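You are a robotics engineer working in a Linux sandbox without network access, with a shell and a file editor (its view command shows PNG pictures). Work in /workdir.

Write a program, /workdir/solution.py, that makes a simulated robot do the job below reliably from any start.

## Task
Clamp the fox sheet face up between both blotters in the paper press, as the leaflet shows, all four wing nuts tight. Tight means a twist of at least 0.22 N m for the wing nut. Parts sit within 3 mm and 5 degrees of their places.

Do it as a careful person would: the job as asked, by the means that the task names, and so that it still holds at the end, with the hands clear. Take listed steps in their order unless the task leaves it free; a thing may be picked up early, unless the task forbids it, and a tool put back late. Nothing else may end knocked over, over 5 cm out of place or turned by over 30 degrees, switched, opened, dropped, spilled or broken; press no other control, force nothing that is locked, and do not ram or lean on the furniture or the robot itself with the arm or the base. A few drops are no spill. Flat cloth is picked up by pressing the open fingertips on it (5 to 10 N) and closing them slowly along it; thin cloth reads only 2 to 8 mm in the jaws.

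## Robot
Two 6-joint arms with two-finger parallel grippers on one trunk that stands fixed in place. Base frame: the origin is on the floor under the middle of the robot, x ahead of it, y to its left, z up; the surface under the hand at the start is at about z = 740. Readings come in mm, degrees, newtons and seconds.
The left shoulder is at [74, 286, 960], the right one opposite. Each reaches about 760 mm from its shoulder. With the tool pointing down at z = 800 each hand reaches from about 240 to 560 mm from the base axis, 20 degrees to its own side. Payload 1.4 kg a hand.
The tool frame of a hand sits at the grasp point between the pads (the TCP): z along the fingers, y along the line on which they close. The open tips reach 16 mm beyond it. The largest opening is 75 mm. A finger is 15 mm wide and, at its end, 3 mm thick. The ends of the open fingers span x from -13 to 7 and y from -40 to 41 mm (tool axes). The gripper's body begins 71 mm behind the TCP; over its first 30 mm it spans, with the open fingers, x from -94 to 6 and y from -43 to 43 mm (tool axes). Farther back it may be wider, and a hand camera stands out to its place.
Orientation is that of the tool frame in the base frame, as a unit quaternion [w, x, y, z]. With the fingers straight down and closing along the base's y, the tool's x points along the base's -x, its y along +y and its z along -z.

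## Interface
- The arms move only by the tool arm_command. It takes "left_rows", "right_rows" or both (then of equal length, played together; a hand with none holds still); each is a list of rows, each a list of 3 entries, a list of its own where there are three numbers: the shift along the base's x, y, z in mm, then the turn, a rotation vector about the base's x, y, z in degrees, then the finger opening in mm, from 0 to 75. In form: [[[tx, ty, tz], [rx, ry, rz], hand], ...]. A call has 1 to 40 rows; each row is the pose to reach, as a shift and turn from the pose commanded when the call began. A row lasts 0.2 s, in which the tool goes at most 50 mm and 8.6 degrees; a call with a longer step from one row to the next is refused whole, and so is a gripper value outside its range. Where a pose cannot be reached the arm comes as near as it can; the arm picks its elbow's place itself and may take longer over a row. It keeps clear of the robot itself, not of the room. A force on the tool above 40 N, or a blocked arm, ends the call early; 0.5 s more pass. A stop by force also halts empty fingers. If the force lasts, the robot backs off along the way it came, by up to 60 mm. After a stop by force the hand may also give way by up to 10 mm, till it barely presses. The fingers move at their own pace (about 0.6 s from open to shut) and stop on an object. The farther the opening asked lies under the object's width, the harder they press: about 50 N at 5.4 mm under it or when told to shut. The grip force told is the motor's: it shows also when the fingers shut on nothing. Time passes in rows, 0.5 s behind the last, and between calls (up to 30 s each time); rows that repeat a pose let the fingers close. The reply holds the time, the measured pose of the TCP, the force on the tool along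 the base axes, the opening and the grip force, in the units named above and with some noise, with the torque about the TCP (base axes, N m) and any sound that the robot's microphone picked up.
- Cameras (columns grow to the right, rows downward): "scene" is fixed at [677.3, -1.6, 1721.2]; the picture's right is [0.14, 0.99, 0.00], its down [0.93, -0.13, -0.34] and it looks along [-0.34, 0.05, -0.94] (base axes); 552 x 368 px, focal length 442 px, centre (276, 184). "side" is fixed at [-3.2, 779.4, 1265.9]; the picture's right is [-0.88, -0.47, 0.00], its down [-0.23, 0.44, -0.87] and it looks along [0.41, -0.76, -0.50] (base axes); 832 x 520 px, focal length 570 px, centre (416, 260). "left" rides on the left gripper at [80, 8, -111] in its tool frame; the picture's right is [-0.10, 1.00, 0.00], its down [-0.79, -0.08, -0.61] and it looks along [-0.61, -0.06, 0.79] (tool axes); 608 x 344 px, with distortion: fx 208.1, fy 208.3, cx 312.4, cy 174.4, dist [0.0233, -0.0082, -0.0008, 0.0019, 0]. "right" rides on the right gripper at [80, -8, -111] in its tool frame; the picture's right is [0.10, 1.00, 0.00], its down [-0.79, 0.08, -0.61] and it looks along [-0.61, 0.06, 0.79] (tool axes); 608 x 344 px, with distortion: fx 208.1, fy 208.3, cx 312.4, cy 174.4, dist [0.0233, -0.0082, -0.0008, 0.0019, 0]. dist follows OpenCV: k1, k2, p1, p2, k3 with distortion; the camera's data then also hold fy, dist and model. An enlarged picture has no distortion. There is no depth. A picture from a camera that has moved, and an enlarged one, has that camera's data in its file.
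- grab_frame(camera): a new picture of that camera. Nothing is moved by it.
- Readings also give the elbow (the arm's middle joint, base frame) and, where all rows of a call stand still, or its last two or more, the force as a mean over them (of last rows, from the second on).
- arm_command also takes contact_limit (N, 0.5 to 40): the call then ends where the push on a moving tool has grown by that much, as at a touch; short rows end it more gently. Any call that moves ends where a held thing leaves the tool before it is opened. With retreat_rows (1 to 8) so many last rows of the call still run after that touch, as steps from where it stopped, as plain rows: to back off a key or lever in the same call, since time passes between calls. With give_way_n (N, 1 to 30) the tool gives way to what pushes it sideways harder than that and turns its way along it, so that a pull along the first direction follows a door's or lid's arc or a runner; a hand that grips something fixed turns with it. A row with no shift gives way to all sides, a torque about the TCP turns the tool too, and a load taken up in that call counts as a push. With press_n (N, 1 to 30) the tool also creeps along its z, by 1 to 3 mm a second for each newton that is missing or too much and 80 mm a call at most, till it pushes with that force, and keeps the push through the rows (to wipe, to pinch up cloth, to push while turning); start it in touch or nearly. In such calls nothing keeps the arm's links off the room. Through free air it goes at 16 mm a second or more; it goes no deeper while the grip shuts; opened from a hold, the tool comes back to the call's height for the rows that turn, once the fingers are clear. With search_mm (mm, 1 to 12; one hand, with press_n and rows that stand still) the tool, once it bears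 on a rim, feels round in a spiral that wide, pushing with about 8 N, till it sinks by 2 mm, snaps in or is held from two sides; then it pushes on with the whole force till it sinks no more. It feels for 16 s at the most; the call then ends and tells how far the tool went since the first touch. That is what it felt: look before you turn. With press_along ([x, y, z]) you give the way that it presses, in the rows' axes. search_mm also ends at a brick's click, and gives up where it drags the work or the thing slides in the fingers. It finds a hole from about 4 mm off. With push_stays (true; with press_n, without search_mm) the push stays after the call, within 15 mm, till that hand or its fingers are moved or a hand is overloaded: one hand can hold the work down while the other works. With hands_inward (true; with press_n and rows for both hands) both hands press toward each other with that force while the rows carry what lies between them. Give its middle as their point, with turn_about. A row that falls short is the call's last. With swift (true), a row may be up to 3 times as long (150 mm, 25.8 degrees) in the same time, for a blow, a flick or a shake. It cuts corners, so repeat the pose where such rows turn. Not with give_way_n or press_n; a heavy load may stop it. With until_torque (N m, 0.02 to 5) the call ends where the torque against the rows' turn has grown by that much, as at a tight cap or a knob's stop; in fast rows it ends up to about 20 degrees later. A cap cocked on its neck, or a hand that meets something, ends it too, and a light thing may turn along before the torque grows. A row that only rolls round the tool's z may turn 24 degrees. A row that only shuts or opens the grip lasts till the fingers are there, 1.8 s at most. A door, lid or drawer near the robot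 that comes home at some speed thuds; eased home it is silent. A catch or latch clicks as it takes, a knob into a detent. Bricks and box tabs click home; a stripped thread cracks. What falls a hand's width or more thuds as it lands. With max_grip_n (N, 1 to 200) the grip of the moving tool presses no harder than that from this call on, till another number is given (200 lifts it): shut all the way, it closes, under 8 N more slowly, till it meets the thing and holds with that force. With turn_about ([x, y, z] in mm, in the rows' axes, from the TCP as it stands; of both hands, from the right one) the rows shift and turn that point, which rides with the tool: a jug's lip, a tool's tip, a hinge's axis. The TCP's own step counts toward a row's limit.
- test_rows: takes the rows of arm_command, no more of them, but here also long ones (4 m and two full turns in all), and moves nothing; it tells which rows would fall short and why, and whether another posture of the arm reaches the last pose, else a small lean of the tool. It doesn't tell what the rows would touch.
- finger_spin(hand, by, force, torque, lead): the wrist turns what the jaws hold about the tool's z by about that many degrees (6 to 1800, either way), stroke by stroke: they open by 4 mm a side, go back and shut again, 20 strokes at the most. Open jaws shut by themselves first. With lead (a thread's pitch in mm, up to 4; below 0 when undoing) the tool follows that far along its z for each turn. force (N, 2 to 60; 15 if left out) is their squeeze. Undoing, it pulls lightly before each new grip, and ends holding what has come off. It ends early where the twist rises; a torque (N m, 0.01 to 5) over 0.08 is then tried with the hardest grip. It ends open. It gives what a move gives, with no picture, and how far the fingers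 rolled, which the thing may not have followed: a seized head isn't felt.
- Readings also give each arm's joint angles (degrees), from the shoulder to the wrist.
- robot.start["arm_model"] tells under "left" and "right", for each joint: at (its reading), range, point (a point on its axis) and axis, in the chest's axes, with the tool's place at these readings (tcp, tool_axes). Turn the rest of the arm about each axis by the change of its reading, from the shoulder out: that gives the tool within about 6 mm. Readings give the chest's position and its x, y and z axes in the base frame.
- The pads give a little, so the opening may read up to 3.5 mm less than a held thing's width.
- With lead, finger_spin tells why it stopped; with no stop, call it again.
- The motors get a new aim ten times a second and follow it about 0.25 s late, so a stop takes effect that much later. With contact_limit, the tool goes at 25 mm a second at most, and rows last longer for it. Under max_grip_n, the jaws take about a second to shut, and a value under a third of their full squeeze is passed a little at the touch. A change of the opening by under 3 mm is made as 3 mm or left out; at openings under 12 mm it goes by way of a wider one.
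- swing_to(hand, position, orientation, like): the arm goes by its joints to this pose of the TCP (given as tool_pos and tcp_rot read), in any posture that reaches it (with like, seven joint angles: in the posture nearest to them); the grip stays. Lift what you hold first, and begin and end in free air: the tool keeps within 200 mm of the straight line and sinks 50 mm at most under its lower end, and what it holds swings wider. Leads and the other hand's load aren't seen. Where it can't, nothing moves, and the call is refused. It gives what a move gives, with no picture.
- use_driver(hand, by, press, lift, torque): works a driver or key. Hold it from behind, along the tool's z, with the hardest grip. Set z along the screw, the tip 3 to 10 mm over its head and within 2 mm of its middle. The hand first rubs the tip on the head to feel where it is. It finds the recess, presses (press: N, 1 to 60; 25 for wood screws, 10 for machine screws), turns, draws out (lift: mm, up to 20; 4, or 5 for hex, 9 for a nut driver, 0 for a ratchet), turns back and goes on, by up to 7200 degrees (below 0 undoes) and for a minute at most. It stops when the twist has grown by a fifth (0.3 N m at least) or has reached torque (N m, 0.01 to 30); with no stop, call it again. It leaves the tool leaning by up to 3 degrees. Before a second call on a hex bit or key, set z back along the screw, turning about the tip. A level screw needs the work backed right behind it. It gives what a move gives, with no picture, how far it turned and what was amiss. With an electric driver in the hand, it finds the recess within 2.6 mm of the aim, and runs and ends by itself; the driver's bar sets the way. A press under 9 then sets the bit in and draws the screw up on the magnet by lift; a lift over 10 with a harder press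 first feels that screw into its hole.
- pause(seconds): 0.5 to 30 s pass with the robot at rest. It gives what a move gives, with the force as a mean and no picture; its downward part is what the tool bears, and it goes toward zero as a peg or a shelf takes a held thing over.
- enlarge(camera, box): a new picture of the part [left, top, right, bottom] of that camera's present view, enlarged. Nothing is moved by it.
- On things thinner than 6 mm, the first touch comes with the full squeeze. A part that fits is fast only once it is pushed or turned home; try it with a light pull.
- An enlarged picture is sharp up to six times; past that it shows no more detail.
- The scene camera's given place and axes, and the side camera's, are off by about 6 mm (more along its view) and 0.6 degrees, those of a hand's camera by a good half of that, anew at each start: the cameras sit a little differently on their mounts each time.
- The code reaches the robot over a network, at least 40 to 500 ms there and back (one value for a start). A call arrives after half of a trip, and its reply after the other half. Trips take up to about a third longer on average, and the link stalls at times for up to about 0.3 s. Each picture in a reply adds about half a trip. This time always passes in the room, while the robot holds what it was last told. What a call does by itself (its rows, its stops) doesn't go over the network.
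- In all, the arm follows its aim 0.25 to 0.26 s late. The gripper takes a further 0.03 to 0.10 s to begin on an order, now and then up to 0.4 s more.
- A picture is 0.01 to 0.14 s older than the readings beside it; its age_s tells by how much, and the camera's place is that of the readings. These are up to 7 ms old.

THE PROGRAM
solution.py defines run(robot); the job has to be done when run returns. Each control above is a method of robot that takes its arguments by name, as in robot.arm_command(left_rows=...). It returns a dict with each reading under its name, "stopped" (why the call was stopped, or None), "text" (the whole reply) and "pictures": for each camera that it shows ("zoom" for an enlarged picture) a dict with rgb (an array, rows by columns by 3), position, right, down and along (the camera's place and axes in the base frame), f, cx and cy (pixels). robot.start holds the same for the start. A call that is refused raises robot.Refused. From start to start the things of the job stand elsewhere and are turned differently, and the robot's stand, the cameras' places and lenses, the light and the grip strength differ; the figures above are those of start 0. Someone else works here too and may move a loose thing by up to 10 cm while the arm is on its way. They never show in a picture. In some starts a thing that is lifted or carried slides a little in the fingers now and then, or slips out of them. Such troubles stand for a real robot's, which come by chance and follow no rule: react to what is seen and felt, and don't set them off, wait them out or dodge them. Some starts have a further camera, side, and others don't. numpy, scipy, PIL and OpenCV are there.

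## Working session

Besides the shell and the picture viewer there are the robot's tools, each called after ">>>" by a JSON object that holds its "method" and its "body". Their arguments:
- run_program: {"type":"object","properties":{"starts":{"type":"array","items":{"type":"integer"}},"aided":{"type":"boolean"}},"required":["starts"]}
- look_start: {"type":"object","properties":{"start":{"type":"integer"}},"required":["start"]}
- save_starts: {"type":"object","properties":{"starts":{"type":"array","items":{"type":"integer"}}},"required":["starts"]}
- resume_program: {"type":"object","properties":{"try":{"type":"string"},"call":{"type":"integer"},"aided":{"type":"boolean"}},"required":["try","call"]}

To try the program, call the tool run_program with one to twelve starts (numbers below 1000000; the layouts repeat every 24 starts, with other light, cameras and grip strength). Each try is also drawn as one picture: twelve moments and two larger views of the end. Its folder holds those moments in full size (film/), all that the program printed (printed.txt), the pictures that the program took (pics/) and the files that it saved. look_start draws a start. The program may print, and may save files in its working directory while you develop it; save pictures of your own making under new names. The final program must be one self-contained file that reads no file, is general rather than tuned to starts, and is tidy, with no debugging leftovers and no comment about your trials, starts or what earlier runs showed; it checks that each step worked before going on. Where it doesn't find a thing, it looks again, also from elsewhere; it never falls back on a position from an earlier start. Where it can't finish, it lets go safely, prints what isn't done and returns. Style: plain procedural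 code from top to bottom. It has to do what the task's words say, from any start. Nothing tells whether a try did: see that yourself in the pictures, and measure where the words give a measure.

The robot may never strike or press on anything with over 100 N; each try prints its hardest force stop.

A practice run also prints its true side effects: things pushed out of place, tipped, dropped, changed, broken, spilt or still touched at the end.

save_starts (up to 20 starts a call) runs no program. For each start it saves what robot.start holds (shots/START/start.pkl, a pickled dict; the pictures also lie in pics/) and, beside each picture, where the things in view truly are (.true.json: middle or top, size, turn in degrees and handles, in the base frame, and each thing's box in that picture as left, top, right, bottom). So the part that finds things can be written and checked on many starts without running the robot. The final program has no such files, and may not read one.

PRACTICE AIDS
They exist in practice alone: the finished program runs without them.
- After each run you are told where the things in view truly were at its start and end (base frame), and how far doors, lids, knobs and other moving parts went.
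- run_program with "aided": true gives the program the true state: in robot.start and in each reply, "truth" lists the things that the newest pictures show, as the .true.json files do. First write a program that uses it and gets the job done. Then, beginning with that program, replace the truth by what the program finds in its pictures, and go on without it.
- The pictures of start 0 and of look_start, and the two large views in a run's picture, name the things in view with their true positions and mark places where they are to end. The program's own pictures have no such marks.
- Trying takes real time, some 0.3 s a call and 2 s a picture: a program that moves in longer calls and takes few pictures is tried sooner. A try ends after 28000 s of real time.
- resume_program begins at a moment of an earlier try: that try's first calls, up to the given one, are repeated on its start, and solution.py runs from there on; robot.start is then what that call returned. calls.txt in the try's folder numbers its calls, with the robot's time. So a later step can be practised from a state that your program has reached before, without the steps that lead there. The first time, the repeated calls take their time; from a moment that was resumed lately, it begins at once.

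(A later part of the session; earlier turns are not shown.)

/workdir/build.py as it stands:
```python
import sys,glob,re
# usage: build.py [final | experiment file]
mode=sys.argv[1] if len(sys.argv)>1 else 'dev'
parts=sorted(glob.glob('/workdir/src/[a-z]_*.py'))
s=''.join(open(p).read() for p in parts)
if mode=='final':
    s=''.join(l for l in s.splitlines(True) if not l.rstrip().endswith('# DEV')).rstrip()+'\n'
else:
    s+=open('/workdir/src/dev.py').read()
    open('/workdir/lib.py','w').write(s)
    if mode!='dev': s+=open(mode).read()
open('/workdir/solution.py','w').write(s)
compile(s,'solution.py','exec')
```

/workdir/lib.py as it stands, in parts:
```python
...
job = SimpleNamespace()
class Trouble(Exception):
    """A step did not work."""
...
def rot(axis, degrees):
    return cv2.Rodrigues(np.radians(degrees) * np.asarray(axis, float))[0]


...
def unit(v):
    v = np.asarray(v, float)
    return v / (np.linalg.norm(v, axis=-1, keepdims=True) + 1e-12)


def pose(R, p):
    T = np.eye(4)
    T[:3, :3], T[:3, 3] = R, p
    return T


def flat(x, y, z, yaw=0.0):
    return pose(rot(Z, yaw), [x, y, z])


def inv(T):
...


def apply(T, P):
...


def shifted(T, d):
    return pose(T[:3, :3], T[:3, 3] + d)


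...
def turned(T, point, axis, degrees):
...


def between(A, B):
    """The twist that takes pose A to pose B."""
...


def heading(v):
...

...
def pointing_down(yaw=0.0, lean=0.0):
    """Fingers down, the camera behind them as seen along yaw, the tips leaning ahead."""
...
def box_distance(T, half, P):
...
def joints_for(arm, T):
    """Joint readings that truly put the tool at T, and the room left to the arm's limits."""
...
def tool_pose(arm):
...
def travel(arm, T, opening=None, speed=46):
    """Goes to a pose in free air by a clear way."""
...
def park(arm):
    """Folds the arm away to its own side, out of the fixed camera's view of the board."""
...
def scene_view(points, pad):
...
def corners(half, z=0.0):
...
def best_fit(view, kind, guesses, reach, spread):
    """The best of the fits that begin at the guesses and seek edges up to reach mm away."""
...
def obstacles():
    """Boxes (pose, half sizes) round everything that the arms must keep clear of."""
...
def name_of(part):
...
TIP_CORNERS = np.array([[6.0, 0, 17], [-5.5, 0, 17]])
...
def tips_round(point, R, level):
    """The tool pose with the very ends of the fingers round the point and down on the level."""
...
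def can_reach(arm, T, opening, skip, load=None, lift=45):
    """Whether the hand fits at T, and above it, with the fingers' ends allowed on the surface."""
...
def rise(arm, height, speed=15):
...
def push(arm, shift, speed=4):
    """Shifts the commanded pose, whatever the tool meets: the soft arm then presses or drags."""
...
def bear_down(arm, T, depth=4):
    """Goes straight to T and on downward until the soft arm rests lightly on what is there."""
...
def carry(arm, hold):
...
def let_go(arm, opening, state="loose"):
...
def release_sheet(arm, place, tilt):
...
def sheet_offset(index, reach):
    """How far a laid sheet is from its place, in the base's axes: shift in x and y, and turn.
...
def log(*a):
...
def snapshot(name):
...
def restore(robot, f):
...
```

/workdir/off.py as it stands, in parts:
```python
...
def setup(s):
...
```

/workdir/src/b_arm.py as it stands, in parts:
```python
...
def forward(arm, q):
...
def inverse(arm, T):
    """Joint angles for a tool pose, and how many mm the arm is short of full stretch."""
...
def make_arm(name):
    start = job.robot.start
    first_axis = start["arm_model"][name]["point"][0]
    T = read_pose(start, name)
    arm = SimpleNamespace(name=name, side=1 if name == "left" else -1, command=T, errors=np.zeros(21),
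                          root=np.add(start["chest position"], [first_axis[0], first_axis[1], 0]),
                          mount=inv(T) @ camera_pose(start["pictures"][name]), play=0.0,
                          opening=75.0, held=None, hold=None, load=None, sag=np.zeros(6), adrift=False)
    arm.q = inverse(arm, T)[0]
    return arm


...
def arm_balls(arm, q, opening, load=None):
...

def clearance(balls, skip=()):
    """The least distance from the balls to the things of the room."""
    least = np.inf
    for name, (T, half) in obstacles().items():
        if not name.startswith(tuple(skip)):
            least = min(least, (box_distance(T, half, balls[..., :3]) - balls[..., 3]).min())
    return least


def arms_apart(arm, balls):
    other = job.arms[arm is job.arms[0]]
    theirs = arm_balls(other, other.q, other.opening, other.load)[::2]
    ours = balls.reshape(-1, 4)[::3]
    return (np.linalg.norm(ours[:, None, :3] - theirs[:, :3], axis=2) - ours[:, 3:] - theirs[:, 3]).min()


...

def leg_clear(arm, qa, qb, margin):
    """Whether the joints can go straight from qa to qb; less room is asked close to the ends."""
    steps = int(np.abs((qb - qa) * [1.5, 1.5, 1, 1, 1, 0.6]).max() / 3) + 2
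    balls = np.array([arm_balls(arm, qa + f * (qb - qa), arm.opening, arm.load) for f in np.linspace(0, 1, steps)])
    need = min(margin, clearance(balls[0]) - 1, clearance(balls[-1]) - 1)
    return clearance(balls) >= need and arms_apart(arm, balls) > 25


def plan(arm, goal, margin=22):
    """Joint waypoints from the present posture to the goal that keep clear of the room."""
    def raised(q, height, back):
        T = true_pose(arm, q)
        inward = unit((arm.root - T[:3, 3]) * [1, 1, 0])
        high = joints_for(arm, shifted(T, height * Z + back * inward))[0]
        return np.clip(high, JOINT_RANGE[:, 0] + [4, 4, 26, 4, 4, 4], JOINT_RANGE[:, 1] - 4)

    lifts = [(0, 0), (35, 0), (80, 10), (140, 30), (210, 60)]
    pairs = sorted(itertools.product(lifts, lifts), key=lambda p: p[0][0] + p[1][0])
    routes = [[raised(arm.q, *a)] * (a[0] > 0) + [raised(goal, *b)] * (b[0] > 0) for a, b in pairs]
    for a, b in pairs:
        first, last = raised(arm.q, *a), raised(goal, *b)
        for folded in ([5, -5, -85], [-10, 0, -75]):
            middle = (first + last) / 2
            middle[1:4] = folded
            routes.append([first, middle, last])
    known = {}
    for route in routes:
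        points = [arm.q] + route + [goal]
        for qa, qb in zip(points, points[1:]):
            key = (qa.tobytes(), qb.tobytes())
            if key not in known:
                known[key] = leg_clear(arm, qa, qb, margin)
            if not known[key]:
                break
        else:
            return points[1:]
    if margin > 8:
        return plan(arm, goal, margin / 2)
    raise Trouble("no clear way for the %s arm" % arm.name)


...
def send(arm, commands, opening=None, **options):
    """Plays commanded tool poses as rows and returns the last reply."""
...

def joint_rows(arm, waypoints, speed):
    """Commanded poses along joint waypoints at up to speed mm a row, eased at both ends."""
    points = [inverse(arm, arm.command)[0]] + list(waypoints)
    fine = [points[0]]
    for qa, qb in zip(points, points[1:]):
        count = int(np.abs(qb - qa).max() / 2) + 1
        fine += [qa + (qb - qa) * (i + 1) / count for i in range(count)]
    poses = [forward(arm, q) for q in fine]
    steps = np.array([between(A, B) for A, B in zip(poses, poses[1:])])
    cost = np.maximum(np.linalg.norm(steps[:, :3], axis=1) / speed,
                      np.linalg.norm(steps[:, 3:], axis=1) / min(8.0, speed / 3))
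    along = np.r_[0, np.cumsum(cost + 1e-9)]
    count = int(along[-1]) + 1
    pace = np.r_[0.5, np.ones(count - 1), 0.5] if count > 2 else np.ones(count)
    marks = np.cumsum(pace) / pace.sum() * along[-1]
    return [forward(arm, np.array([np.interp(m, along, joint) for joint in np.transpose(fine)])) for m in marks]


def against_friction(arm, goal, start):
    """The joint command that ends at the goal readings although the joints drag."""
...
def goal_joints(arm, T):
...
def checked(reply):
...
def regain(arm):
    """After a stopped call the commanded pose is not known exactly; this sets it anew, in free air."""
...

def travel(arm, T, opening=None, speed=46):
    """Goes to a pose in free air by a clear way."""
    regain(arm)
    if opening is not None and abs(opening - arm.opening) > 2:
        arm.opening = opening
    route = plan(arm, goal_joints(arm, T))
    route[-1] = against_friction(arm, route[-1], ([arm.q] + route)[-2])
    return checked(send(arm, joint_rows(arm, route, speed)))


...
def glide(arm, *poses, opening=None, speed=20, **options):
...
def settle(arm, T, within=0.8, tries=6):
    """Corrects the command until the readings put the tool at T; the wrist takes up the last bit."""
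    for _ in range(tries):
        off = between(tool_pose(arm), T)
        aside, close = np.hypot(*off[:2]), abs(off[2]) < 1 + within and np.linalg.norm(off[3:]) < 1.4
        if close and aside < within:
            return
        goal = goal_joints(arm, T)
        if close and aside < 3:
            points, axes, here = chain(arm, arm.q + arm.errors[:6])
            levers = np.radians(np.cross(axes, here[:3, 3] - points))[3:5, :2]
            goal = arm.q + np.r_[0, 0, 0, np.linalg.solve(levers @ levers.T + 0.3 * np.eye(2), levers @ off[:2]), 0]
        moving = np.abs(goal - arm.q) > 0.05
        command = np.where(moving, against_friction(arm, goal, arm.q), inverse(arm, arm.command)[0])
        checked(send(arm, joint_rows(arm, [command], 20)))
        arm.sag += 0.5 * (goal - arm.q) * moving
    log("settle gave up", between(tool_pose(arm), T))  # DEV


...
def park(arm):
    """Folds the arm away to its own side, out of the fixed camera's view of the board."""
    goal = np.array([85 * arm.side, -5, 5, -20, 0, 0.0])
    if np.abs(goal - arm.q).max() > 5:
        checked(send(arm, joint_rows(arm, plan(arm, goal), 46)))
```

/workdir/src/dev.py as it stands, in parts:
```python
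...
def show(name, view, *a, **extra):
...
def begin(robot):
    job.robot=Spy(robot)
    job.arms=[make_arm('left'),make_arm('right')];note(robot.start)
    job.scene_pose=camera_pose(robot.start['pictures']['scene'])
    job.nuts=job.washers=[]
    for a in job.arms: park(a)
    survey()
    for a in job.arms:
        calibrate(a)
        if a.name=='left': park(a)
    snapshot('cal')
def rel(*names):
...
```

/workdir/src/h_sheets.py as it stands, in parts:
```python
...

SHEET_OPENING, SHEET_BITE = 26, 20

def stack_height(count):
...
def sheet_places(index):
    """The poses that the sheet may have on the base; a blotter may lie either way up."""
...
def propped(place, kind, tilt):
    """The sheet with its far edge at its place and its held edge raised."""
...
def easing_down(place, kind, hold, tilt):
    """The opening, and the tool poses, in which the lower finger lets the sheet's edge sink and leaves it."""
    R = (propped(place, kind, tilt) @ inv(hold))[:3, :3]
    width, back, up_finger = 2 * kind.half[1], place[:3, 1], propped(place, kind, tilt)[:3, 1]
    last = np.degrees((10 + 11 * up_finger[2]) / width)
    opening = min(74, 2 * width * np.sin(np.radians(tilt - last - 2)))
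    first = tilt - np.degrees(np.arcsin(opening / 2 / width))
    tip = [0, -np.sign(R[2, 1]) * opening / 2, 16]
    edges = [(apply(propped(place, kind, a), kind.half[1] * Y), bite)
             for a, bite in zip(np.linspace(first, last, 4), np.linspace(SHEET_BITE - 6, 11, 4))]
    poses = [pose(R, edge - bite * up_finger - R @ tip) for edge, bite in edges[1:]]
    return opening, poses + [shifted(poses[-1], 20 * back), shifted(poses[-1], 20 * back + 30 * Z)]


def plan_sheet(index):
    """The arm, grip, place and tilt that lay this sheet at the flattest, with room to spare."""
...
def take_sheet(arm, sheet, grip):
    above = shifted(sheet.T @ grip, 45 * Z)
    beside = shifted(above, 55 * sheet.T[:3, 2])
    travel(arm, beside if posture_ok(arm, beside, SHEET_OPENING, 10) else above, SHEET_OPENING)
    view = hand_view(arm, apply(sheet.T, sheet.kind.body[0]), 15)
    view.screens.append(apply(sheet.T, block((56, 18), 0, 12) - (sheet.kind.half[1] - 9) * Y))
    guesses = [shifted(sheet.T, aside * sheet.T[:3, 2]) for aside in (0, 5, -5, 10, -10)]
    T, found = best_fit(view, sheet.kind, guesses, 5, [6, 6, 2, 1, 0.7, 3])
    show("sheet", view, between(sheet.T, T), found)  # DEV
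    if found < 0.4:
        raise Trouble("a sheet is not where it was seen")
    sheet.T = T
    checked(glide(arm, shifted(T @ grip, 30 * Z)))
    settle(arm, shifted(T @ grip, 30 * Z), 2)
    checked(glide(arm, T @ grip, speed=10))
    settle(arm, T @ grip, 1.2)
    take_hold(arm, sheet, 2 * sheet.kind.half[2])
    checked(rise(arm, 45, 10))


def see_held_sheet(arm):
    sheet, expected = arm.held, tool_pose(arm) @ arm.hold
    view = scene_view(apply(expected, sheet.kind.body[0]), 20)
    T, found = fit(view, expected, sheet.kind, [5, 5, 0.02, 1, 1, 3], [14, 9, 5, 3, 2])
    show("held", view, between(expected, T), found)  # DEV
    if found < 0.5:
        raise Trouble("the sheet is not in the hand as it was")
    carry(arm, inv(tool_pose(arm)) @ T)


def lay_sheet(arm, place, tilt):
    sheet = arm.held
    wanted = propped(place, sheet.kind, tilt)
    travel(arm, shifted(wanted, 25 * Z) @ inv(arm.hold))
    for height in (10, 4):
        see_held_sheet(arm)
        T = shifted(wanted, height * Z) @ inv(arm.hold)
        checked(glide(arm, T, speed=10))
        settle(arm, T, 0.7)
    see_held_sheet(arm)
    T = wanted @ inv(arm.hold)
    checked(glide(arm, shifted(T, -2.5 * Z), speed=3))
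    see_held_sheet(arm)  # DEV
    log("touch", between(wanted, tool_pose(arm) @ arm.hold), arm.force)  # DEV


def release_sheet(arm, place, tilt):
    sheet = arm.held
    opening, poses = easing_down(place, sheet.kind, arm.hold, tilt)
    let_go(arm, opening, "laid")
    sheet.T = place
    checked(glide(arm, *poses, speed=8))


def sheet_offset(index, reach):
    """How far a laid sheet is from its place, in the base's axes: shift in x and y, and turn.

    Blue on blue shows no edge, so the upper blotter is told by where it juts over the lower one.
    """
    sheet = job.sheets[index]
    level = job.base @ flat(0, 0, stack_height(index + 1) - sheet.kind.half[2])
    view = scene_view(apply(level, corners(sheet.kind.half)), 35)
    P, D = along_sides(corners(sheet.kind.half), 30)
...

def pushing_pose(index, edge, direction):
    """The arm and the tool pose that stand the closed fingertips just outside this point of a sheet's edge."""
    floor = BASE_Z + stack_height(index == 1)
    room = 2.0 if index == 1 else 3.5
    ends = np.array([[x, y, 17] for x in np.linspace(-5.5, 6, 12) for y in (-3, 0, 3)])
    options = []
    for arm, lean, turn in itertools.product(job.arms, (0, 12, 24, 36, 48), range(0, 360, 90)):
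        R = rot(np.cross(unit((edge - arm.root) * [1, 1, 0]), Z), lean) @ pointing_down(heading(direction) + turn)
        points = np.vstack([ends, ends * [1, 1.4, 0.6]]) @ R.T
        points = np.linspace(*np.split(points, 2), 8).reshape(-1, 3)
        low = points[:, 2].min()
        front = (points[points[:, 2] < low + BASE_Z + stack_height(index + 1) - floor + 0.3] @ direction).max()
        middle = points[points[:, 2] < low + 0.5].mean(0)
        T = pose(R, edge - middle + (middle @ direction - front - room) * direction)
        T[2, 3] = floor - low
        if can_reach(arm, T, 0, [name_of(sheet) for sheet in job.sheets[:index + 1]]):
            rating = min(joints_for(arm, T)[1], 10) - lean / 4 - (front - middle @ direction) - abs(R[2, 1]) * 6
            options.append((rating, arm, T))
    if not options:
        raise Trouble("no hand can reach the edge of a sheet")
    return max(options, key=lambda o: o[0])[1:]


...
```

View /workdir/pics/m.png

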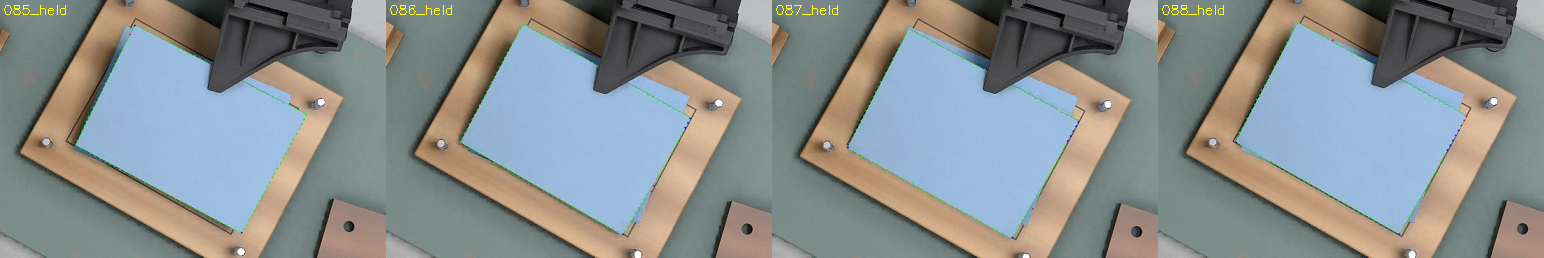

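```bash
cd /workdir && cat > exp6.py <<'E'
def run(robot):
    restore(robot,'/workdir/runs/017_start12/state_touch.pkl');L,R=job.arms
    for sh in job.sheets: sh.offset=np.zeros(3)
    release_sheet(R,job.place,40);park(R);sheet_offset(0,20);snapshot('laid0')
    sh=job.sheets[0];k=0
    for yaw,lean,sway,op in [(0,0,0,0),(0,6,0,0),(0,14,0,0),(0,-8,0,0),(0,0,7,0),(0,0,16,0),(0,0,0,30),(100,0,0,0),(110,-16,0,0),(0,25,0,30)]:
        top=sh.T[:3,3]+Z
        Rm=pointing_down(yaw,lean)@rot(X,sway)
        T=tips_round(top,Rm,top[2]+abs(np.sin(np.radians(sway)))*3)
        travel(L,shifted(T,15*Z),op);bear_down(L,T,2)
        o0=sheet_offset(0,8).copy();t0=apply(tool_pose(L),17*Z);f0=L.force
        d=-np.sign(o0[1]+.01)*job.base[:3,1]
        push(L,d*18)
        o1=sheet_offset(0,14).copy();t1=apply(tool_pose(L),17*Z)
        f1=L.force
        rise(L,15,8);o2=sheet_offset(0,8)
        log('RES',yaw,lean,sway,op,'tip',t1-t0,'sheet',o1-o0,'lift',o2-o1,f0,f1)
E
python3 build.py exp6.py
```

```text
(no output)
```

>>> {"method": "resume_program", "body": {"try": "017_start12", "call": 73, "aided": true}}

```text
start 12: the program ran to its end; ended at 188 s after 84 calls; force stops 0; side effects: none; picture: runs/022_start12/film.png
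truly, at the start (base frame, mm): press base middle [458.0, 200.0, 776.0], turned -90.0 degrees; blotter middle [483.0, -58.0, 815.0], turned 90.0 degrees; fox sheet middle [483.0, -11.0, 805.0], turned -90.0 degrees; blotter middle [483.0, -108.0, 815.0], turned 90.0 degrees; press plate middle [478.0, 549.0, 767.0], turned 30.0 degrees; spacer washer middle [532.0, 332.0, 752.0], turned -164.0 degrees; spacer washer middle [422.0, 333.0, 752.0], turned 34.0 degrees; spacer washer middle [311.0, 481.0, 752.0], turned 90.0 degrees; spacer washer middle [282.0, 570.0, 752.0], turned -98.0 degrees; wing nut middle [326.0, 40.0, 758.0], turned 160.0 degrees; wing nut middle [326.0, -22.0, 758.0], turned 175.0 degrees; wing nut middle [326.0, -84.0, 758.0], turned -170.0 degrees; wing nut middle [333.0, -152.0, 756.0], turned 136.0 degrees; press drawing board middle [438.0, 200.0, 744.0], turned -90.0 degrees; sheet holder middle [483.0, -60.0, 762.0], turned -90.0 degrees; leaflet middle [740.0, 233.0, 873.0], turned -89.0 degrees
truly, at the end (base frame, mm): press base middle [458.0, 200.0, 776.0], turned -90.0 degrees; blotter middle [467.0, 200.0, 771.0], turned -90.0 degrees; fox sheet middle [483.0, -11.0, 805.0], turned -90.0 degrees; blotter middle [483.0, -108.0, 815.0], turned 90.0 degrees; press plate middle [478.0, 549.0, 767.0], turned 30.0 degrees; spacer washer middle [532.0, 332.0, 752.0], turned -164.0 degrees; spacer washer middle [422.0, 333.0, 752.0], turned 34.0 degrees; spacer washer middle [311.0, 481.0, 752.0], turned 90.0 degrees; spacer washer middle [282.0, 570.0, 752.0], turned -98.0 degrees; wing nut middle [326.0, 40.0, 758.0], turned 160.0 degrees; wing nut middle [326.0, -22.0, 758.0], turned 175.0 degrees; wing nut middle [326.0,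 -84.0, 758.0], turned -170.0 degrees; wing nut middle [335.0, -153.0, 756.0], turned 136.0 degrees; press drawing board middle [438.0, 200.0, 744.0], turned -90.0 degrees; sheet holder middle [483.0, -60.0, 762.0], turned -90.0 degrees; leaflet middle [740.0, 233.0, 873.0], turned -89.0 degrees
```

```bash
cd /workdir && grep 'RES\|snap\|001_' runs/022*/log.txt; tail -3 runs/022*/printed.txt
```

```text
[106 #77] 001_laid 0 [0.15 1.7  0.  ] 0.95
[106 #77] snapshot laid0
[116 #85] RES 0 0 0 0 tip [-0.62 -8.95  0.09] sheet [-0.45 -5.7  -0.33] lift [ 0.   -0.15  0.  ] [-1.3  0.7  4.9] [-2.3  2.2  4. ]
[123 #93] RES 0 6 0 0 tip [ 0.49  1.95 -0.33] sheet [0.3  0.45 0.  ] lift [0.   0.15 0.  ] [-0.8 -0.9  4.1] [ 0.5 -3.4  4.3]
[130 #101] RES 0 14 0 0 tip [0.2  1.25 0.13] sheet [ 0.    0.3  -0.09] lift [0. 0. 0.] [-0.6  0.   4.5] [ 1.3 -2.5  6.2]
[138 #109] RES 0 -8 0 0 tip [-0.07  7.37  0.05] sheet [-1.4   5.7   0.33] lift [0.15 0.15 0.  ] [ 1.2 -0.8  3. ] [ 3.1 -1.7  4.6]
[145 #117] RES 0 0 7 0 tip [ -1.56 -11.06  -0.19] sheet [ -0.7  -10.45  -0.78] lift [-0.15  0.    0.  ] [ 0.7 -0.3  4.4] [-1.8  1.8  2.9]
[153 #125] RES 0 0 16 0 tip [ 1.98 10.2   0.1 ] sheet [0.7  5.7  0.27] lift [0. 0. 0.] [ 0.1 -1.   3. ] [ 0.1 -1.1  1.4]
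[160 #133] RES 0 0 0 30 tip [0.12 2.84 0.26] sheet [0.  1.3 0. ] lift [ 0.15  0.3  -0.09] [0.5 0.  4.3] [ 1.1 -3.1  5.2]
[170 #141] RES 100 0 0 0 tip [2.58 9.15 0.23] sheet [ 1.6   4.7  -0.18] lift [0. 0. 0.] [-1.3  1.2  4.2] [ 0.2 -0.7  1.8]
[177 #149] RES 110 -16 0 0 tip [  4.77 -12.9    0.18] sheet [  4.3  -11.     1.02] lift [0. 0. 0.] [-1.3 -0.3  4.3] [0.1 0.8 2.1]
[188 #157] RES 0 25 0 30 tip [3.67 7.89 0.25] sheet [3.55 6.85 0.51] lift [0.   0.15 0.  ] [-1.1  0.8  5.9] [ 0.7 -0.6  3. ]
```

```bash
cd /workdir && cat > exp6.py <<'E'
def run(robot):
    restore(robot,'/workdir/runs/019_start9/state_laid0.pkl');L,R=job.arms
    for sh in job.sheets: sh.offset=np.zeros(3)
    sheet_offset(0,20)
    sh=job.sheets[0];k=0
    for arm,yaw,lean,sway,op in [(L,-24,25,0,0),(L,-24,25,0,30),(L,-24,14,0,0),(L,70,0,0,0),(L,70,0,-12,0),(L,70,0,-25,0),(L,-24,40,0,0),(R,42,25,0,0),(R,42,25,0,30),(R,42,40,0,30)]:
        park(job.arms[arm is L])
        top=sh.T[:3,3]+Z
        Rm=pointing_down(yaw,lean)@rot(X,sway)
        T=tips_round(top,Rm,top[2]+abs(np.sin(np.radians(sway)))*3)
        if joints_for(arm,T)[1]<0:
            Rm=pointing_down(yaw,lean)@rot(X,-sway);T=tips_round(top,Rm,top[2]+abs(np.sin(np.radians(sway)))*3)
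            if joints_for(arm,T)[1]<0: log('RES skip');continue
        travel(arm,shifted(T,15*Z),op);bear_down(arm,T,2)
        o0=sheet_offset(0,8).copy();t0=apply(tool_pose(arm),17*Z);f0=arm.force
        d=-np.sign(o0[1]+.01)*job.base[:3,1]
        push(arm,d*22)
        o1=sheet_offset(0,16).copy();t1=apply(tool_pose(arm),17*Z)
        f1=arm.force
        rise(arm,15,8);o2=sheet_offset(0,8)
        log('RES',arm.name,yaw,lean,sway,op,'tip',t1-t0,'sheet',o1-o0,'lift',o2-o1,f0,f1)
E
python3 build.py exp6.py
```

```text
(no output)
```

>>> {"method": "resume_program", "body": {"try": "019_start9", "call": 77, "aided": true}}

```text
start 9: the program ran to its end; ended at 186 s after 68 calls; force stops 0; side effects: none; picture: runs/023_start9/film.png
truly, at the start (base frame, mm): press base middle [508.0, 100.0, 776.0], turned -90.0 degrees; blotter middle [533.0, -158.0, 815.0], turned 90.0 degrees; fox sheet middle [533.0, -111.0, 805.0], turned -90.0 degrees; blotter middle [533.0, -208.0, 815.0], turned 90.0 degrees; press plate middle [523.0, 355.0, 767.0], turned -90.0 degrees; spacer washer middle [341.0, 387.0, 752.0], turned 169.0 degrees; spacer washer middle [358.0, 223.0, 752.0], turned 139.0 degrees; spacer washer middle [415.0, 476.0, 752.0], turned 172.0 degrees; spacer washer middle [322.0, 489.0, 749.0], turned 23.0 degrees; wing nut middle [376.0, -60.0, 758.0], turned 160.0 degrees; wing nut middle [376.0, -122.0, 758.0], turned 175.0 degrees; wing nut middle [376.0, -184.0, 758.0], turned -170.0 degrees; wing nut middle [376.0, -246.0, 758.0], turned -155.0 degrees; press drawing board middle [488.0, 100.0, 744.0], turned -90.0 degrees; sheet holder middle [533.0, -160.0, 762.0], turned -90.0 degrees
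truly, at the end (base frame, mm): press base middle [508.0, 100.0, 776.0], turned -90.0 degrees; blotter middle [538.0, 103.0, 771.0], turned -85.0 degrees; fox sheet middle [533.0, -111.0, 805.0], turned -90.0 degrees; blotter middle [533.0, -208.0, 815.0], turned 90.0 degrees; press plate middle [523.0, 355.0, 767.0], turned -90.0 degrees; spacer washer middle [341.0, 387.0, 752.0], turned 169.0 degrees; spacer washer middle [358.0, 223.0, 752.0], turned 139.0 degrees; spacer washer middle [415.0, 476.0, 752.0], turned 172.0 degrees; spacer washer middle [322.0, 489.0, 749.0], turned 24.0 degrees; wing nut middle [376.0, -60.0, 758.0], turned 160.0 degrees; wing nut middle [376.0, -122.0, 758.0], turned 175.0 degrees; wing nut middle [376.0, -184.0, 758.0], turned -170.0 degrees; wing nut middle [376.0, -246.0, 758.0], turned -155.0 degrees; press drawing board middle [488.0, 100.0, 744.0], turned -90.0 degrees; leaflet middle [777.0, 158.0, 873.0], turned -91.0 degrees; sheet holder middle [533.0, -160.0, 762.0], turned -90.0 degrees
```

```bash
cd /workdir && grep 'RES\|snap\|001_' runs/023*/log.txt; tail -3 runs/023*/printed.txt
```

```text
[102 #78] 001_laid 0 [2.3  1.3  0.69] 0.89
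[114 #86] RES left -24 25 0 0 tip [  3.94 -15.77   0.12] sheet [  3.7 -15.3   3.6] lift [ 0.85  0.   -0.09] [-0.4 -0.2  3.9] [-0.9  1.9  1.9]
[122 #94] RES left -24 25 0 30 tip [5.59 8.88 0.66] sheet [6.   7.   0.09] lift [-0.45  0.7   0.  ] [-0.6  0.2  2.9] [ 0.8 -2.3  3. ]
[130 #102] RES left -24 14 0 0 tip [0.78 2.85 0.39] sheet [0.45 1.15 0.  ] lift [0.55 1.85 0.15] [ 0.7 -0.6  3. ] [ 0.  -2.7  5.1]
[140 #110] RES left 70 0 0 0 tip [1.75 9.08 0.08] sheet [2.15 7.7  1.11] lift [-0.7   0.3  -0.09] [ 0.5 -0.3  4.1] [ 1.6 -1.5  4.4]
[148 #118] RES left 70 0 -12 0 tip [  1.9 -18.5  -0. ] sheet [  0.55 -17.2    0.72] lift [ 1.55 -0.85  0.27] [-0.3  0.9  3.3] [-1.7  0.3  1.4]
[156 #126] RES left 70 0 -25 0 tip [ 3.41  8.83 -0.1 ] sheet [3.85 7.15 0.93] lift [-1.    0.85  0.09] [-0.4  0.1  1.7] [ 0.2 -2.   2.2]
[167 #134] RES left -24 40 0 0 tip [4.9  7.18 0.25] sheet [4.85 4.85 0.27] lift [-0.55  0.85  0.  ] [-0.7  0.1  1.4] [ 0.7 -2.1  2.7]
[172 #135] RES skip
[172 #135] RES skip
[186 #145] RES right 42 40 0 30 tip [ 5.47 18.    0.86] sheet [ 4.15  3.3  -1.62] lift [-0.15  0.45  0.  ] [0.6 0.3 0.5] [-3.5 -2.7  2.1]
```

```bash
cd /workdir && python3 - <<'E'
p='/workdir/src/b_arm.py';s=open(p).read()
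a=s.index('def clearance(');b=s.index('def arms_apart')
s=s[:a]+'''def clearances(balls, skip=()):
    """For each thing of the room, the least distance to it from the balls."""
    return np.array([(box_distance(T, half, balls[..., :3]) - balls[..., 3]).min(-1)
                     for name, (T, half) in obstacles().items() if not name.startswith(tuple(skip))])


def clearance(balls, skip=()):
    return clearances(balls, skip).min()


'''+s[b:]
a=s.index('def leg_clear(');b=s.index('def plan(')
s=s[:a]+'''def leg_clear(arm, qa, qb, margin):
    """Whether the joints can go straight from qa to qb; less room is asked to things close to the ends."""
    for degrees in (12, 1.5):
        steps = int(np.abs((qb - qa) * [1.5, 1.5, 1.2, 1, 1, 0.6]).max() / degrees) + 2
        balls = np.array([arm_balls(arm, q, arm.opening, arm.load) for q in np.linspace(qa, qb, steps)])
        room = clearances(balls)
        if (room.min(1) < np.minimum(margin, room[:, [0, -1]].min(1) - 1)).any() or arms_apart(arm, balls) < 25:
            return False
    return True


'''+s[b:]
s=s.replace('''    known = {}
    for route in routes:
        points = [arm.q] + route + [goal]
''','''    known = {}
    ends = clearances(np.array([arm_balls(arm, q, arm.opening, arm.load) for q in (arm.q, goal)]))
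    for route in routes:
        points = [arm.q] + route + [goal]
        room = clearances(np.array([arm_balls(arm, q, arm.opening, arm.load) for q in points]))
        if (room.min(1) < np.minimum(margin, ends.min(1) - 1)).any():
            continue
''')
s=s.replace('''def joint_rows(arm, waypoints, speed):
    """Commanded poses along joint waypoints at up to speed mm a row, eased at both ends."""
    points = [inverse(arm, arm.command)[0]] + list(waypoints)
''','''def joint_rows(arm, waypoints, speed, start=None):
    """Commanded poses along joint waypoints at up to speed mm a row, eased at both ends."""
    points = [inverse(arm, arm.command)[0] if start is None else start] + list(waypoints)
''')
s=s.replace('''def travel(arm, T, opening=None, speed=46):
    """Goes to a pose in free air by a clear way."""
    regain(arm)
    if opening is not None and abs(opening - arm.opening) > 2:
        arm.opening = opening
    route = plan(arm, goal_joints(arm, T))
    route[-1] = against_friction(arm, route[-1], ([arm.q] + route)[-2])
    return checked(send(arm, joint_rows(arm, route, speed)))
''','''def travel_joints(arm, goal, speed=46):
    """Goes to a posture in free air by a clear way, slowing down at its corners."""
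    regain(arm)
    route, rows = plan(arm, goal), []
    route[-1] = against_friction(arm, goal, ([arm.q] + route)[-2])
    for start, end in zip([None] + route, route):
        rows += joint_rows(arm, [end], speed, start)
    return checked(send(arm, rows))


def travel(arm, T, opening=None, speed=46):
    """Takes the tool to a pose in free air, first sending the other arm away if that is near."""
    if opening is not None and abs(opening - arm.opening) > 2:
        arm.opening = opening
    park(job.arms[arm is job.arms[0]])
    return travel_joints(arm, goal_joints(arm, T), speed)
''').replace("first sending the other arm away if that is near","with the other arm folded away")
s=s.replace("checked(send(arm, joint_rows(arm, plan(arm, goal), 46)))","travel_joints(arm, goal)")
s=s.replace("arm.sag += 0.5 * (goal - arm.q) * moving","arm.sag = np.clip(arm.sag + 0.3 * (goal - arm.q) * moving, -arm.sag_limit, arm.sag_limit)")
s=s.replace("sag=np.zeros(6), adrift=False)","sag=np.zeros(6), sag_limit=0.4,\n                          adrift=False)")
open(p,'w').write(s)

p='/workdir/src/h_sheets.py';s=open(p).read()
s=s.replace("SHEET_OPENING, SHEET_BITE = 26, 20","SHEET_OPENING, SHEET_BITE = 26, 28")
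s=s.replace("""np.linspace(SHEET_BITE - 6, 11, 4))]""","""np.linspace(bite - 6, 12, 4))]""")
s=s.replace("""    tip = [0, -np.sign(R[2, 1]) * opening / 2, 16]
    edges = [(apply(propped(place, kind, a), kind.half[1] * Y), bite)
             for a, bite in""","""    tip = [0, -np.sign(R[2, 1]) * opening / 2, 16]
    bite = kind.half[1] - apply(inv(hold), 16 * Z)[1]
    edges = [(apply(propped(place, kind, a), kind.half[1] * Y), depth)
             for a, depth in""").replace("edge - bite * up_finger - R @ tip) for edge, bite in","edge - depth * up_finger - R @ tip) for edge, depth in")
s=s.replace("(10 + 11 * up_finger[2])","(9 + 12 * up_finger[2])").replace("20 * back","22 * back")
a=s.index('def see_held_sheet');b=s.index('def sheet_offset')
s=s[:a]+'''def see_held_sheet(arm):
    """Measures how the sheet lies in the hand; along its line of sight the camera tells little."""
    sheet, expected = arm.held, tool_pose(arm) @ arm.hold
    view = scene_view(apply(expected, sheet.kind.body[0]), 25)
    guesses = [expected @ flat(0, slid, 0) for slid in (0, -8, -16)]
    T, found = best_fit(view, sheet.kind, guesses, 6, [5, 5, 0.02, 1, 1, 3])
    show("held", view, between(expected, T), found)  # DEV
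    if found < 0.45:
        raise Trouble("the sheet is not in the hand as it was")
    sight = unit(T[:3, 3] - view.T[:3, 3])
    off_plane = (T[:3, 3] - expected[:3, 3]) @ expected[:3, 2]
    carry(arm, inv(tool_pose(arm)) @ shifted(T, -0.7 * sight * off_plane / (sight @ expected[:3, 2])))


def lay_sheet(arm, place, tilt):
    """Holds the sheet's far edge just over its line, lets the near edge down and draws the finger out."""
    sheet = arm.held
    wanted = propped(place, sheet.kind, tilt)
    travel(arm, shifted(wanted, 30 * Z) @ inv(arm.hold))
    see_held_sheet(arm)
    T = shifted(wanted, 11 * Z) @ inv(arm.hold)
    checked(glide(arm, T, speed=10))
    settle(arm, T, 1.2, 3)
    see_held_sheet(arm)
    checked(glide(arm, shifted(wanted, 2.5 * Z) @ inv(arm.hold), speed=4))
    log("touch", between(wanted, tool_pose(arm) @ arm.hold), arm.force)  # DEV
    opening, poses = easing_down(place, sheet.kind, arm.hold, tilt)
    let_go(arm, opening, "laid")
    sheet.T = place
    checked(glide(arm, *poses, speed=10))
    park(arm)


'''+s[b:]
a=s.index('def pushing_pose')
s=s[:a]+'''def sliding_pose(index):
    """The arm and the tool pose that put both open fingertips on a laid sheet, beside what covers it."""
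    sheet, options = job.sheets[index], []
    covered = index == 0 and job.sheets[1].state == "laid"
    top = job.base @ flat(*sheet.offset[:2], stack_height(index + 1), sheet.offset[2])
    for arm, lean in itertools.product(job.arms, (0, 8, 16, 24)):
        for yaw in range(0, 360, 90 if covered else 20):
            R = pointing_down(heading(top[:3, 0]) + yaw, lean * covered or 10 * covered)
            spot = apply(top, -covered * rot(Z, yaw)[:, 0] * (sheet.kind.half - 4))
            if not covered:
                R = rot(np.cross(unit((spot - arm.root) * [1, 1, 0]), Z), lean) @ R
            T = pose(R, spot - R @ (TIP_CORNERS[0] if covered else TIP_CORNERS.mean(0)))
            tips = apply(T, np.vstack([TIP_CORNERS + side * (SLIDING_OPENING / 2 + 3) * Y for side in (1, -1)]))
            T[2, 3] += spot[2] - tips[:, 2].min()
            if can_reach(arm, T, SLIDING_OPENING, [name_of(s) for s in job.sheets if s.state == "laid"], lift=25):
                options.append((min(joints_for(arm, T)[1], 12) - abs(lean - 12) / 4 - 40 * abs(R[2, 1]), arm, T))
    if not options:
        raise Trouble("no hand can reach a sheet that is out of place")
    return max(options, key=lambda o: o[0])[1:]


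def slide_sheet(index):
    """Presses the fingertips on a sheet and draws it to its place, watching it with the fixed camera."""
    arm, T = sliding_pose(index)
    log("slide with", arm.name, T[:3, 2], T[:3, 0])  # DEV
    travel(arm, shifted(T, 18 * Z), SLIDING_OPENING)
    bear_down(arm, T, 2)
    before = None
    for _ in range(16):
        offset = sheet_offset(index, 7)
        log("slide", between(T, tool_pose(arm)), arm.force)  # DEV
        distance = np.hypot(*offset[:2])
        if distance < 0.8 and abs(offset[2]) < 2:
            break
        stuck = before is None or np.linalg.norm(offset - before) < 0.5
        step = np.clip(distance, 2.5, 5) if stuck else np.clip(0.8 * distance, 0.8, 5)
        turn = turned(arm.command, job.sheets[index].T[:3, 3], Z, -np.clip(offset[2], -2, 2) * (abs(offset[2]) > 1))
        checked(send(arm, [shifted(turn, -job.base[:3, :2] @ offset[:2] * step / max(distance, 0.8))]))
        before = offset
    checked(send(arm, [shifted(forward(arm, arm.q), -4 * Z)]))
    checked(rise(arm, 25, 8))
    park(arm)


def true_up(index):
    """Measures a laid sheet and slides it to its place where that is needed."""
    for tolerance in (1.5, 1.8, 2.2, 2.2):
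        offset = sheet_offset(index, 24)
        if np.hypot(*offset[:2]) < tolerance and abs(offset[2]) < 2.5:
            return
        slide_sheet(index)
        rel("blotter", "fox sheet")  # DEV
    if np.hypot(*sheet_offset(index, 10)[:2]) > 3:
        raise Trouble("a sheet could not be brought to its place")


def stack_sheets():
    for index, sheet in enumerate(job.sheets):
        arm, grip, place, tilt = plan_sheet(index)
        log("PLAN", arm.name, tilt, grip[:3, 2])  # DEV
        take_sheet(arm, sheet, grip)
        lay_sheet(arm, place, tilt)
        rel("blotter", "fox sheet"); snapshot("laid%d" % index)  # DEV
        if index == 1:
            true_up(0)
        true_up(index)
        if index == 1:
            sheet_offset(0, 10)


'''
s=s.replace("SHEET_OPENING, SHEET_BITE = 26, 28","SHEET_OPENING, SHEET_BITE, SLIDING_OPENING = 26, 28, 30")
s=s.replace("checked(rise(arm, 45, 10))","checked(rise(arm, 50, 12))")
open(p,'w').write(s)
p='/workdir/src/dev.py';s=open(p).read()
s=s.replace("""        if a.name=='left': park(a)
""","")
open(p,'w').write(s)
E
cat > exp5.py <<'E'
def run(robot):
    begin(robot);L,R=job.arms
    stack_sheets()
    rel("blotter", "fox sheet");snapshot('sheets')
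E
python3 build.py exp5.py; cat > t3.py <<'E'
from off import *
import time
for s in range(24):
    setup(s);out=[]
    for i in range(3):
        try:
            arm,grip,place,tilt=plan_sheet(i);out.append('%s t%d l%d'%(arm.name[0],tilt,np.degrees(np.arcsin(grip[0,2]))))
            sh=job.sheets[i];arm.q=joints_for(arm,shifted(sh.T@grip,50*Z))[0];sh.state='held';arm.held=sh;carry(arm,inv(grip));arm.opening=0
            t=time.time();r=plan(arm,joints_for(arm,shifted(propped(place,sh.kind,tilt),30*Z)@grip)[0]);pts=[arm.q]+r
            c=min(clearance(np.array([arm_balls(arm,q,0,arm.load) for q in np.linspace(a,b,30)])) for a,b in zip(pts,pts[1:]))
            out[-1]+=' r%d c%d %.1fs'%(len(r),c,time.time()-t)
            arm.q=np.array([85*arm.side,-5,5,-20,0,0.]);arm.load=None
        except Trouble as e: out.append('NONE '+str(e));place=sheet_places(i)[0]
        job.sheets[i].T=place;job.sheets[i].state='laid'
        for j in ([0] if i==0 else [0,1] if i==1 else []):
            try: arm,T=sliding_pose(j);out.append('[%s%d/%d]'%(arm.name[0],np.degrees(np.arccos(-T[2,2]-1e-9))+.5,np.degrees(T[2,1])))
            except Trouble: out.append('[NONE]')
    print(s,*out)
E
python3 t3.py
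```

```text
0 r t64 l-12 r2 c14 0.2s [l16/1] r t32 l-12 r2 c27 0.1s [l8/0] [l16/1] r t24 l-12 r2 c15 0.2s
1 r t32 l-24 r2 c15 0.2s [l8/1] r t24 l-36 r3 c24 0.1s [l8/0] [l8/1] r t24 l-24 r3 c15 0.2s
2 r t32 l-24 r2 c15 0.2s [l8/1] r t24 l-36 r3 c24 0.1s [l8/0] [l8/1] r t24 l-24 r3 c15 0.2s
3 r t32 l-36 r2 c15 0.2s [l16/0] r t24 l-36 r3 c27 0.1s [l8/0] [l16/0] r t24 l-24 r2 c15 0.1s
4 r t32 l-24 r2 c15 0.2s [l8/0] r t24 l-24 r3 c27 0.2s [l8/0] [l8/0] r t24 l-24 r3 c15 0.1s
5 r t52 l-36 r4 c14 0.4s [l16/1] r t24 l-36 r3 c24 0.1s [l8/0] [l16/1] r t24 l-36 r3 c15 0.1s
6 r t32 l-12 r2 c15 0.2s [r16/-1] r t24 l-12 r3 c26 0.2s [l8/0] [r16/-1] r t24 l-12 r3 c15 0.2s
7 r t32 l-24 r2 c15 0.2s [l8/0] r t24 l-24 r3 c26 0.2s [l8/0] [l8/0] r t24 l-12 r3 c15 0.2s
8 r t32 l-36 r4 c15 0.3s [l16/2] r t24 l-36 r3 c26 0.1s [l8/0] [l16/2] r t24 l-36 r3 c15 0.1s
9 r t32 l-24 r2 c15 0.2s [l8/0] r t24 l-24 r3 c26 0.2s [l8/0] [l8/0] r t24 l-12 r3 c15 0.2s
10 r t32 l-36 r4 c15 0.3s [l16/2] r t24 l-36 r3 c26 0.1s [l8/0] [l16/2] r t24 l-36 r3 c15 0.1s
11 r t32 l-12 r3 c15 0.2s [r16/0] r t24 l0 r3 c27 0.2s [l8/0] [r16/0] r t24 l0 r3 c15 0.2s
12 r t32 l-12 r2 c15 0.2s [l8/0] r t24 l-24 r3 c24 0.2s [l8/0] [l8/0] r t24 l-12 r3 c15 0.2s
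13 r t32 l-12 r3 c15 0.3s [l8/0] r t24 l-12 r3 c22 0.2s [l8/0] [l8/0] r t24 l-12 r3 c15 0.2s
14 r t32 l-12 r2 c15 0.2s [l16/1] r t24 l-12 r3 c26 0.2s [l8/0] [l16/1] r t24 l-12 r3 c15 0.2s
15 r t32 l-12 r2 c15 0.2s [l16/-2] r t24 l-12 r2 c26 0.2s [l8/0] [l16/-2] r t24 l-12 r3 c15 0.2s
16 r t32 l-12 r3 c15 0.2s [r16/0] r t24 l0 r2 c26 0.2s [l8/0] [r16/0] r t24 l-12 r3 c15 0.2s
17 r t32 l-24 r2 c15 0.2s [l8/0] r t24 l-24 r3 c26 0.2s [l8/0] [l8/0] r t24 l-12 r3 c15 0.2s
18 r t32 l-24 r2 c15 0.2s [l8/0] r t24 l-24 r3 c27 0.2s [l8/0] [l8/0] r t24 l-24 r3 c15 0.2s
19 r t32 l-12 r3 c15 0.2s [r16/0] r t24 l0 r2 c26 0.2s [l8/0] [r16/0] r t24 l-12 r3 c15 0.2s
20 r t36 l0 r2 c15 0.2s [l8/0] r t24 l0 r3 c22 0.1s [l8/0] [l8/0] r t24 l-12 r3 c15 0.2s
21 r t32 l-24 r2 c15 0.2s [l24/-2] r t24 l-24 r3 c24 0.1s [l8/0] [l24/-2] r t24 l-24 r3 c15 0.2s
22 r t24 l-12 r3 c15 0.2s [l8/1] l t32 l-36 r3 c27 0.2s [l8/0] [l8/1] r t24 l-12 r3 c15 0.1s
23 r t24 l-36 r3 c15 0.2s [l8/0] r t24 l-36 r3 c27 0.2s [l8/0] [l8/0] r t24 l-24 r2 c15 0.1s
```

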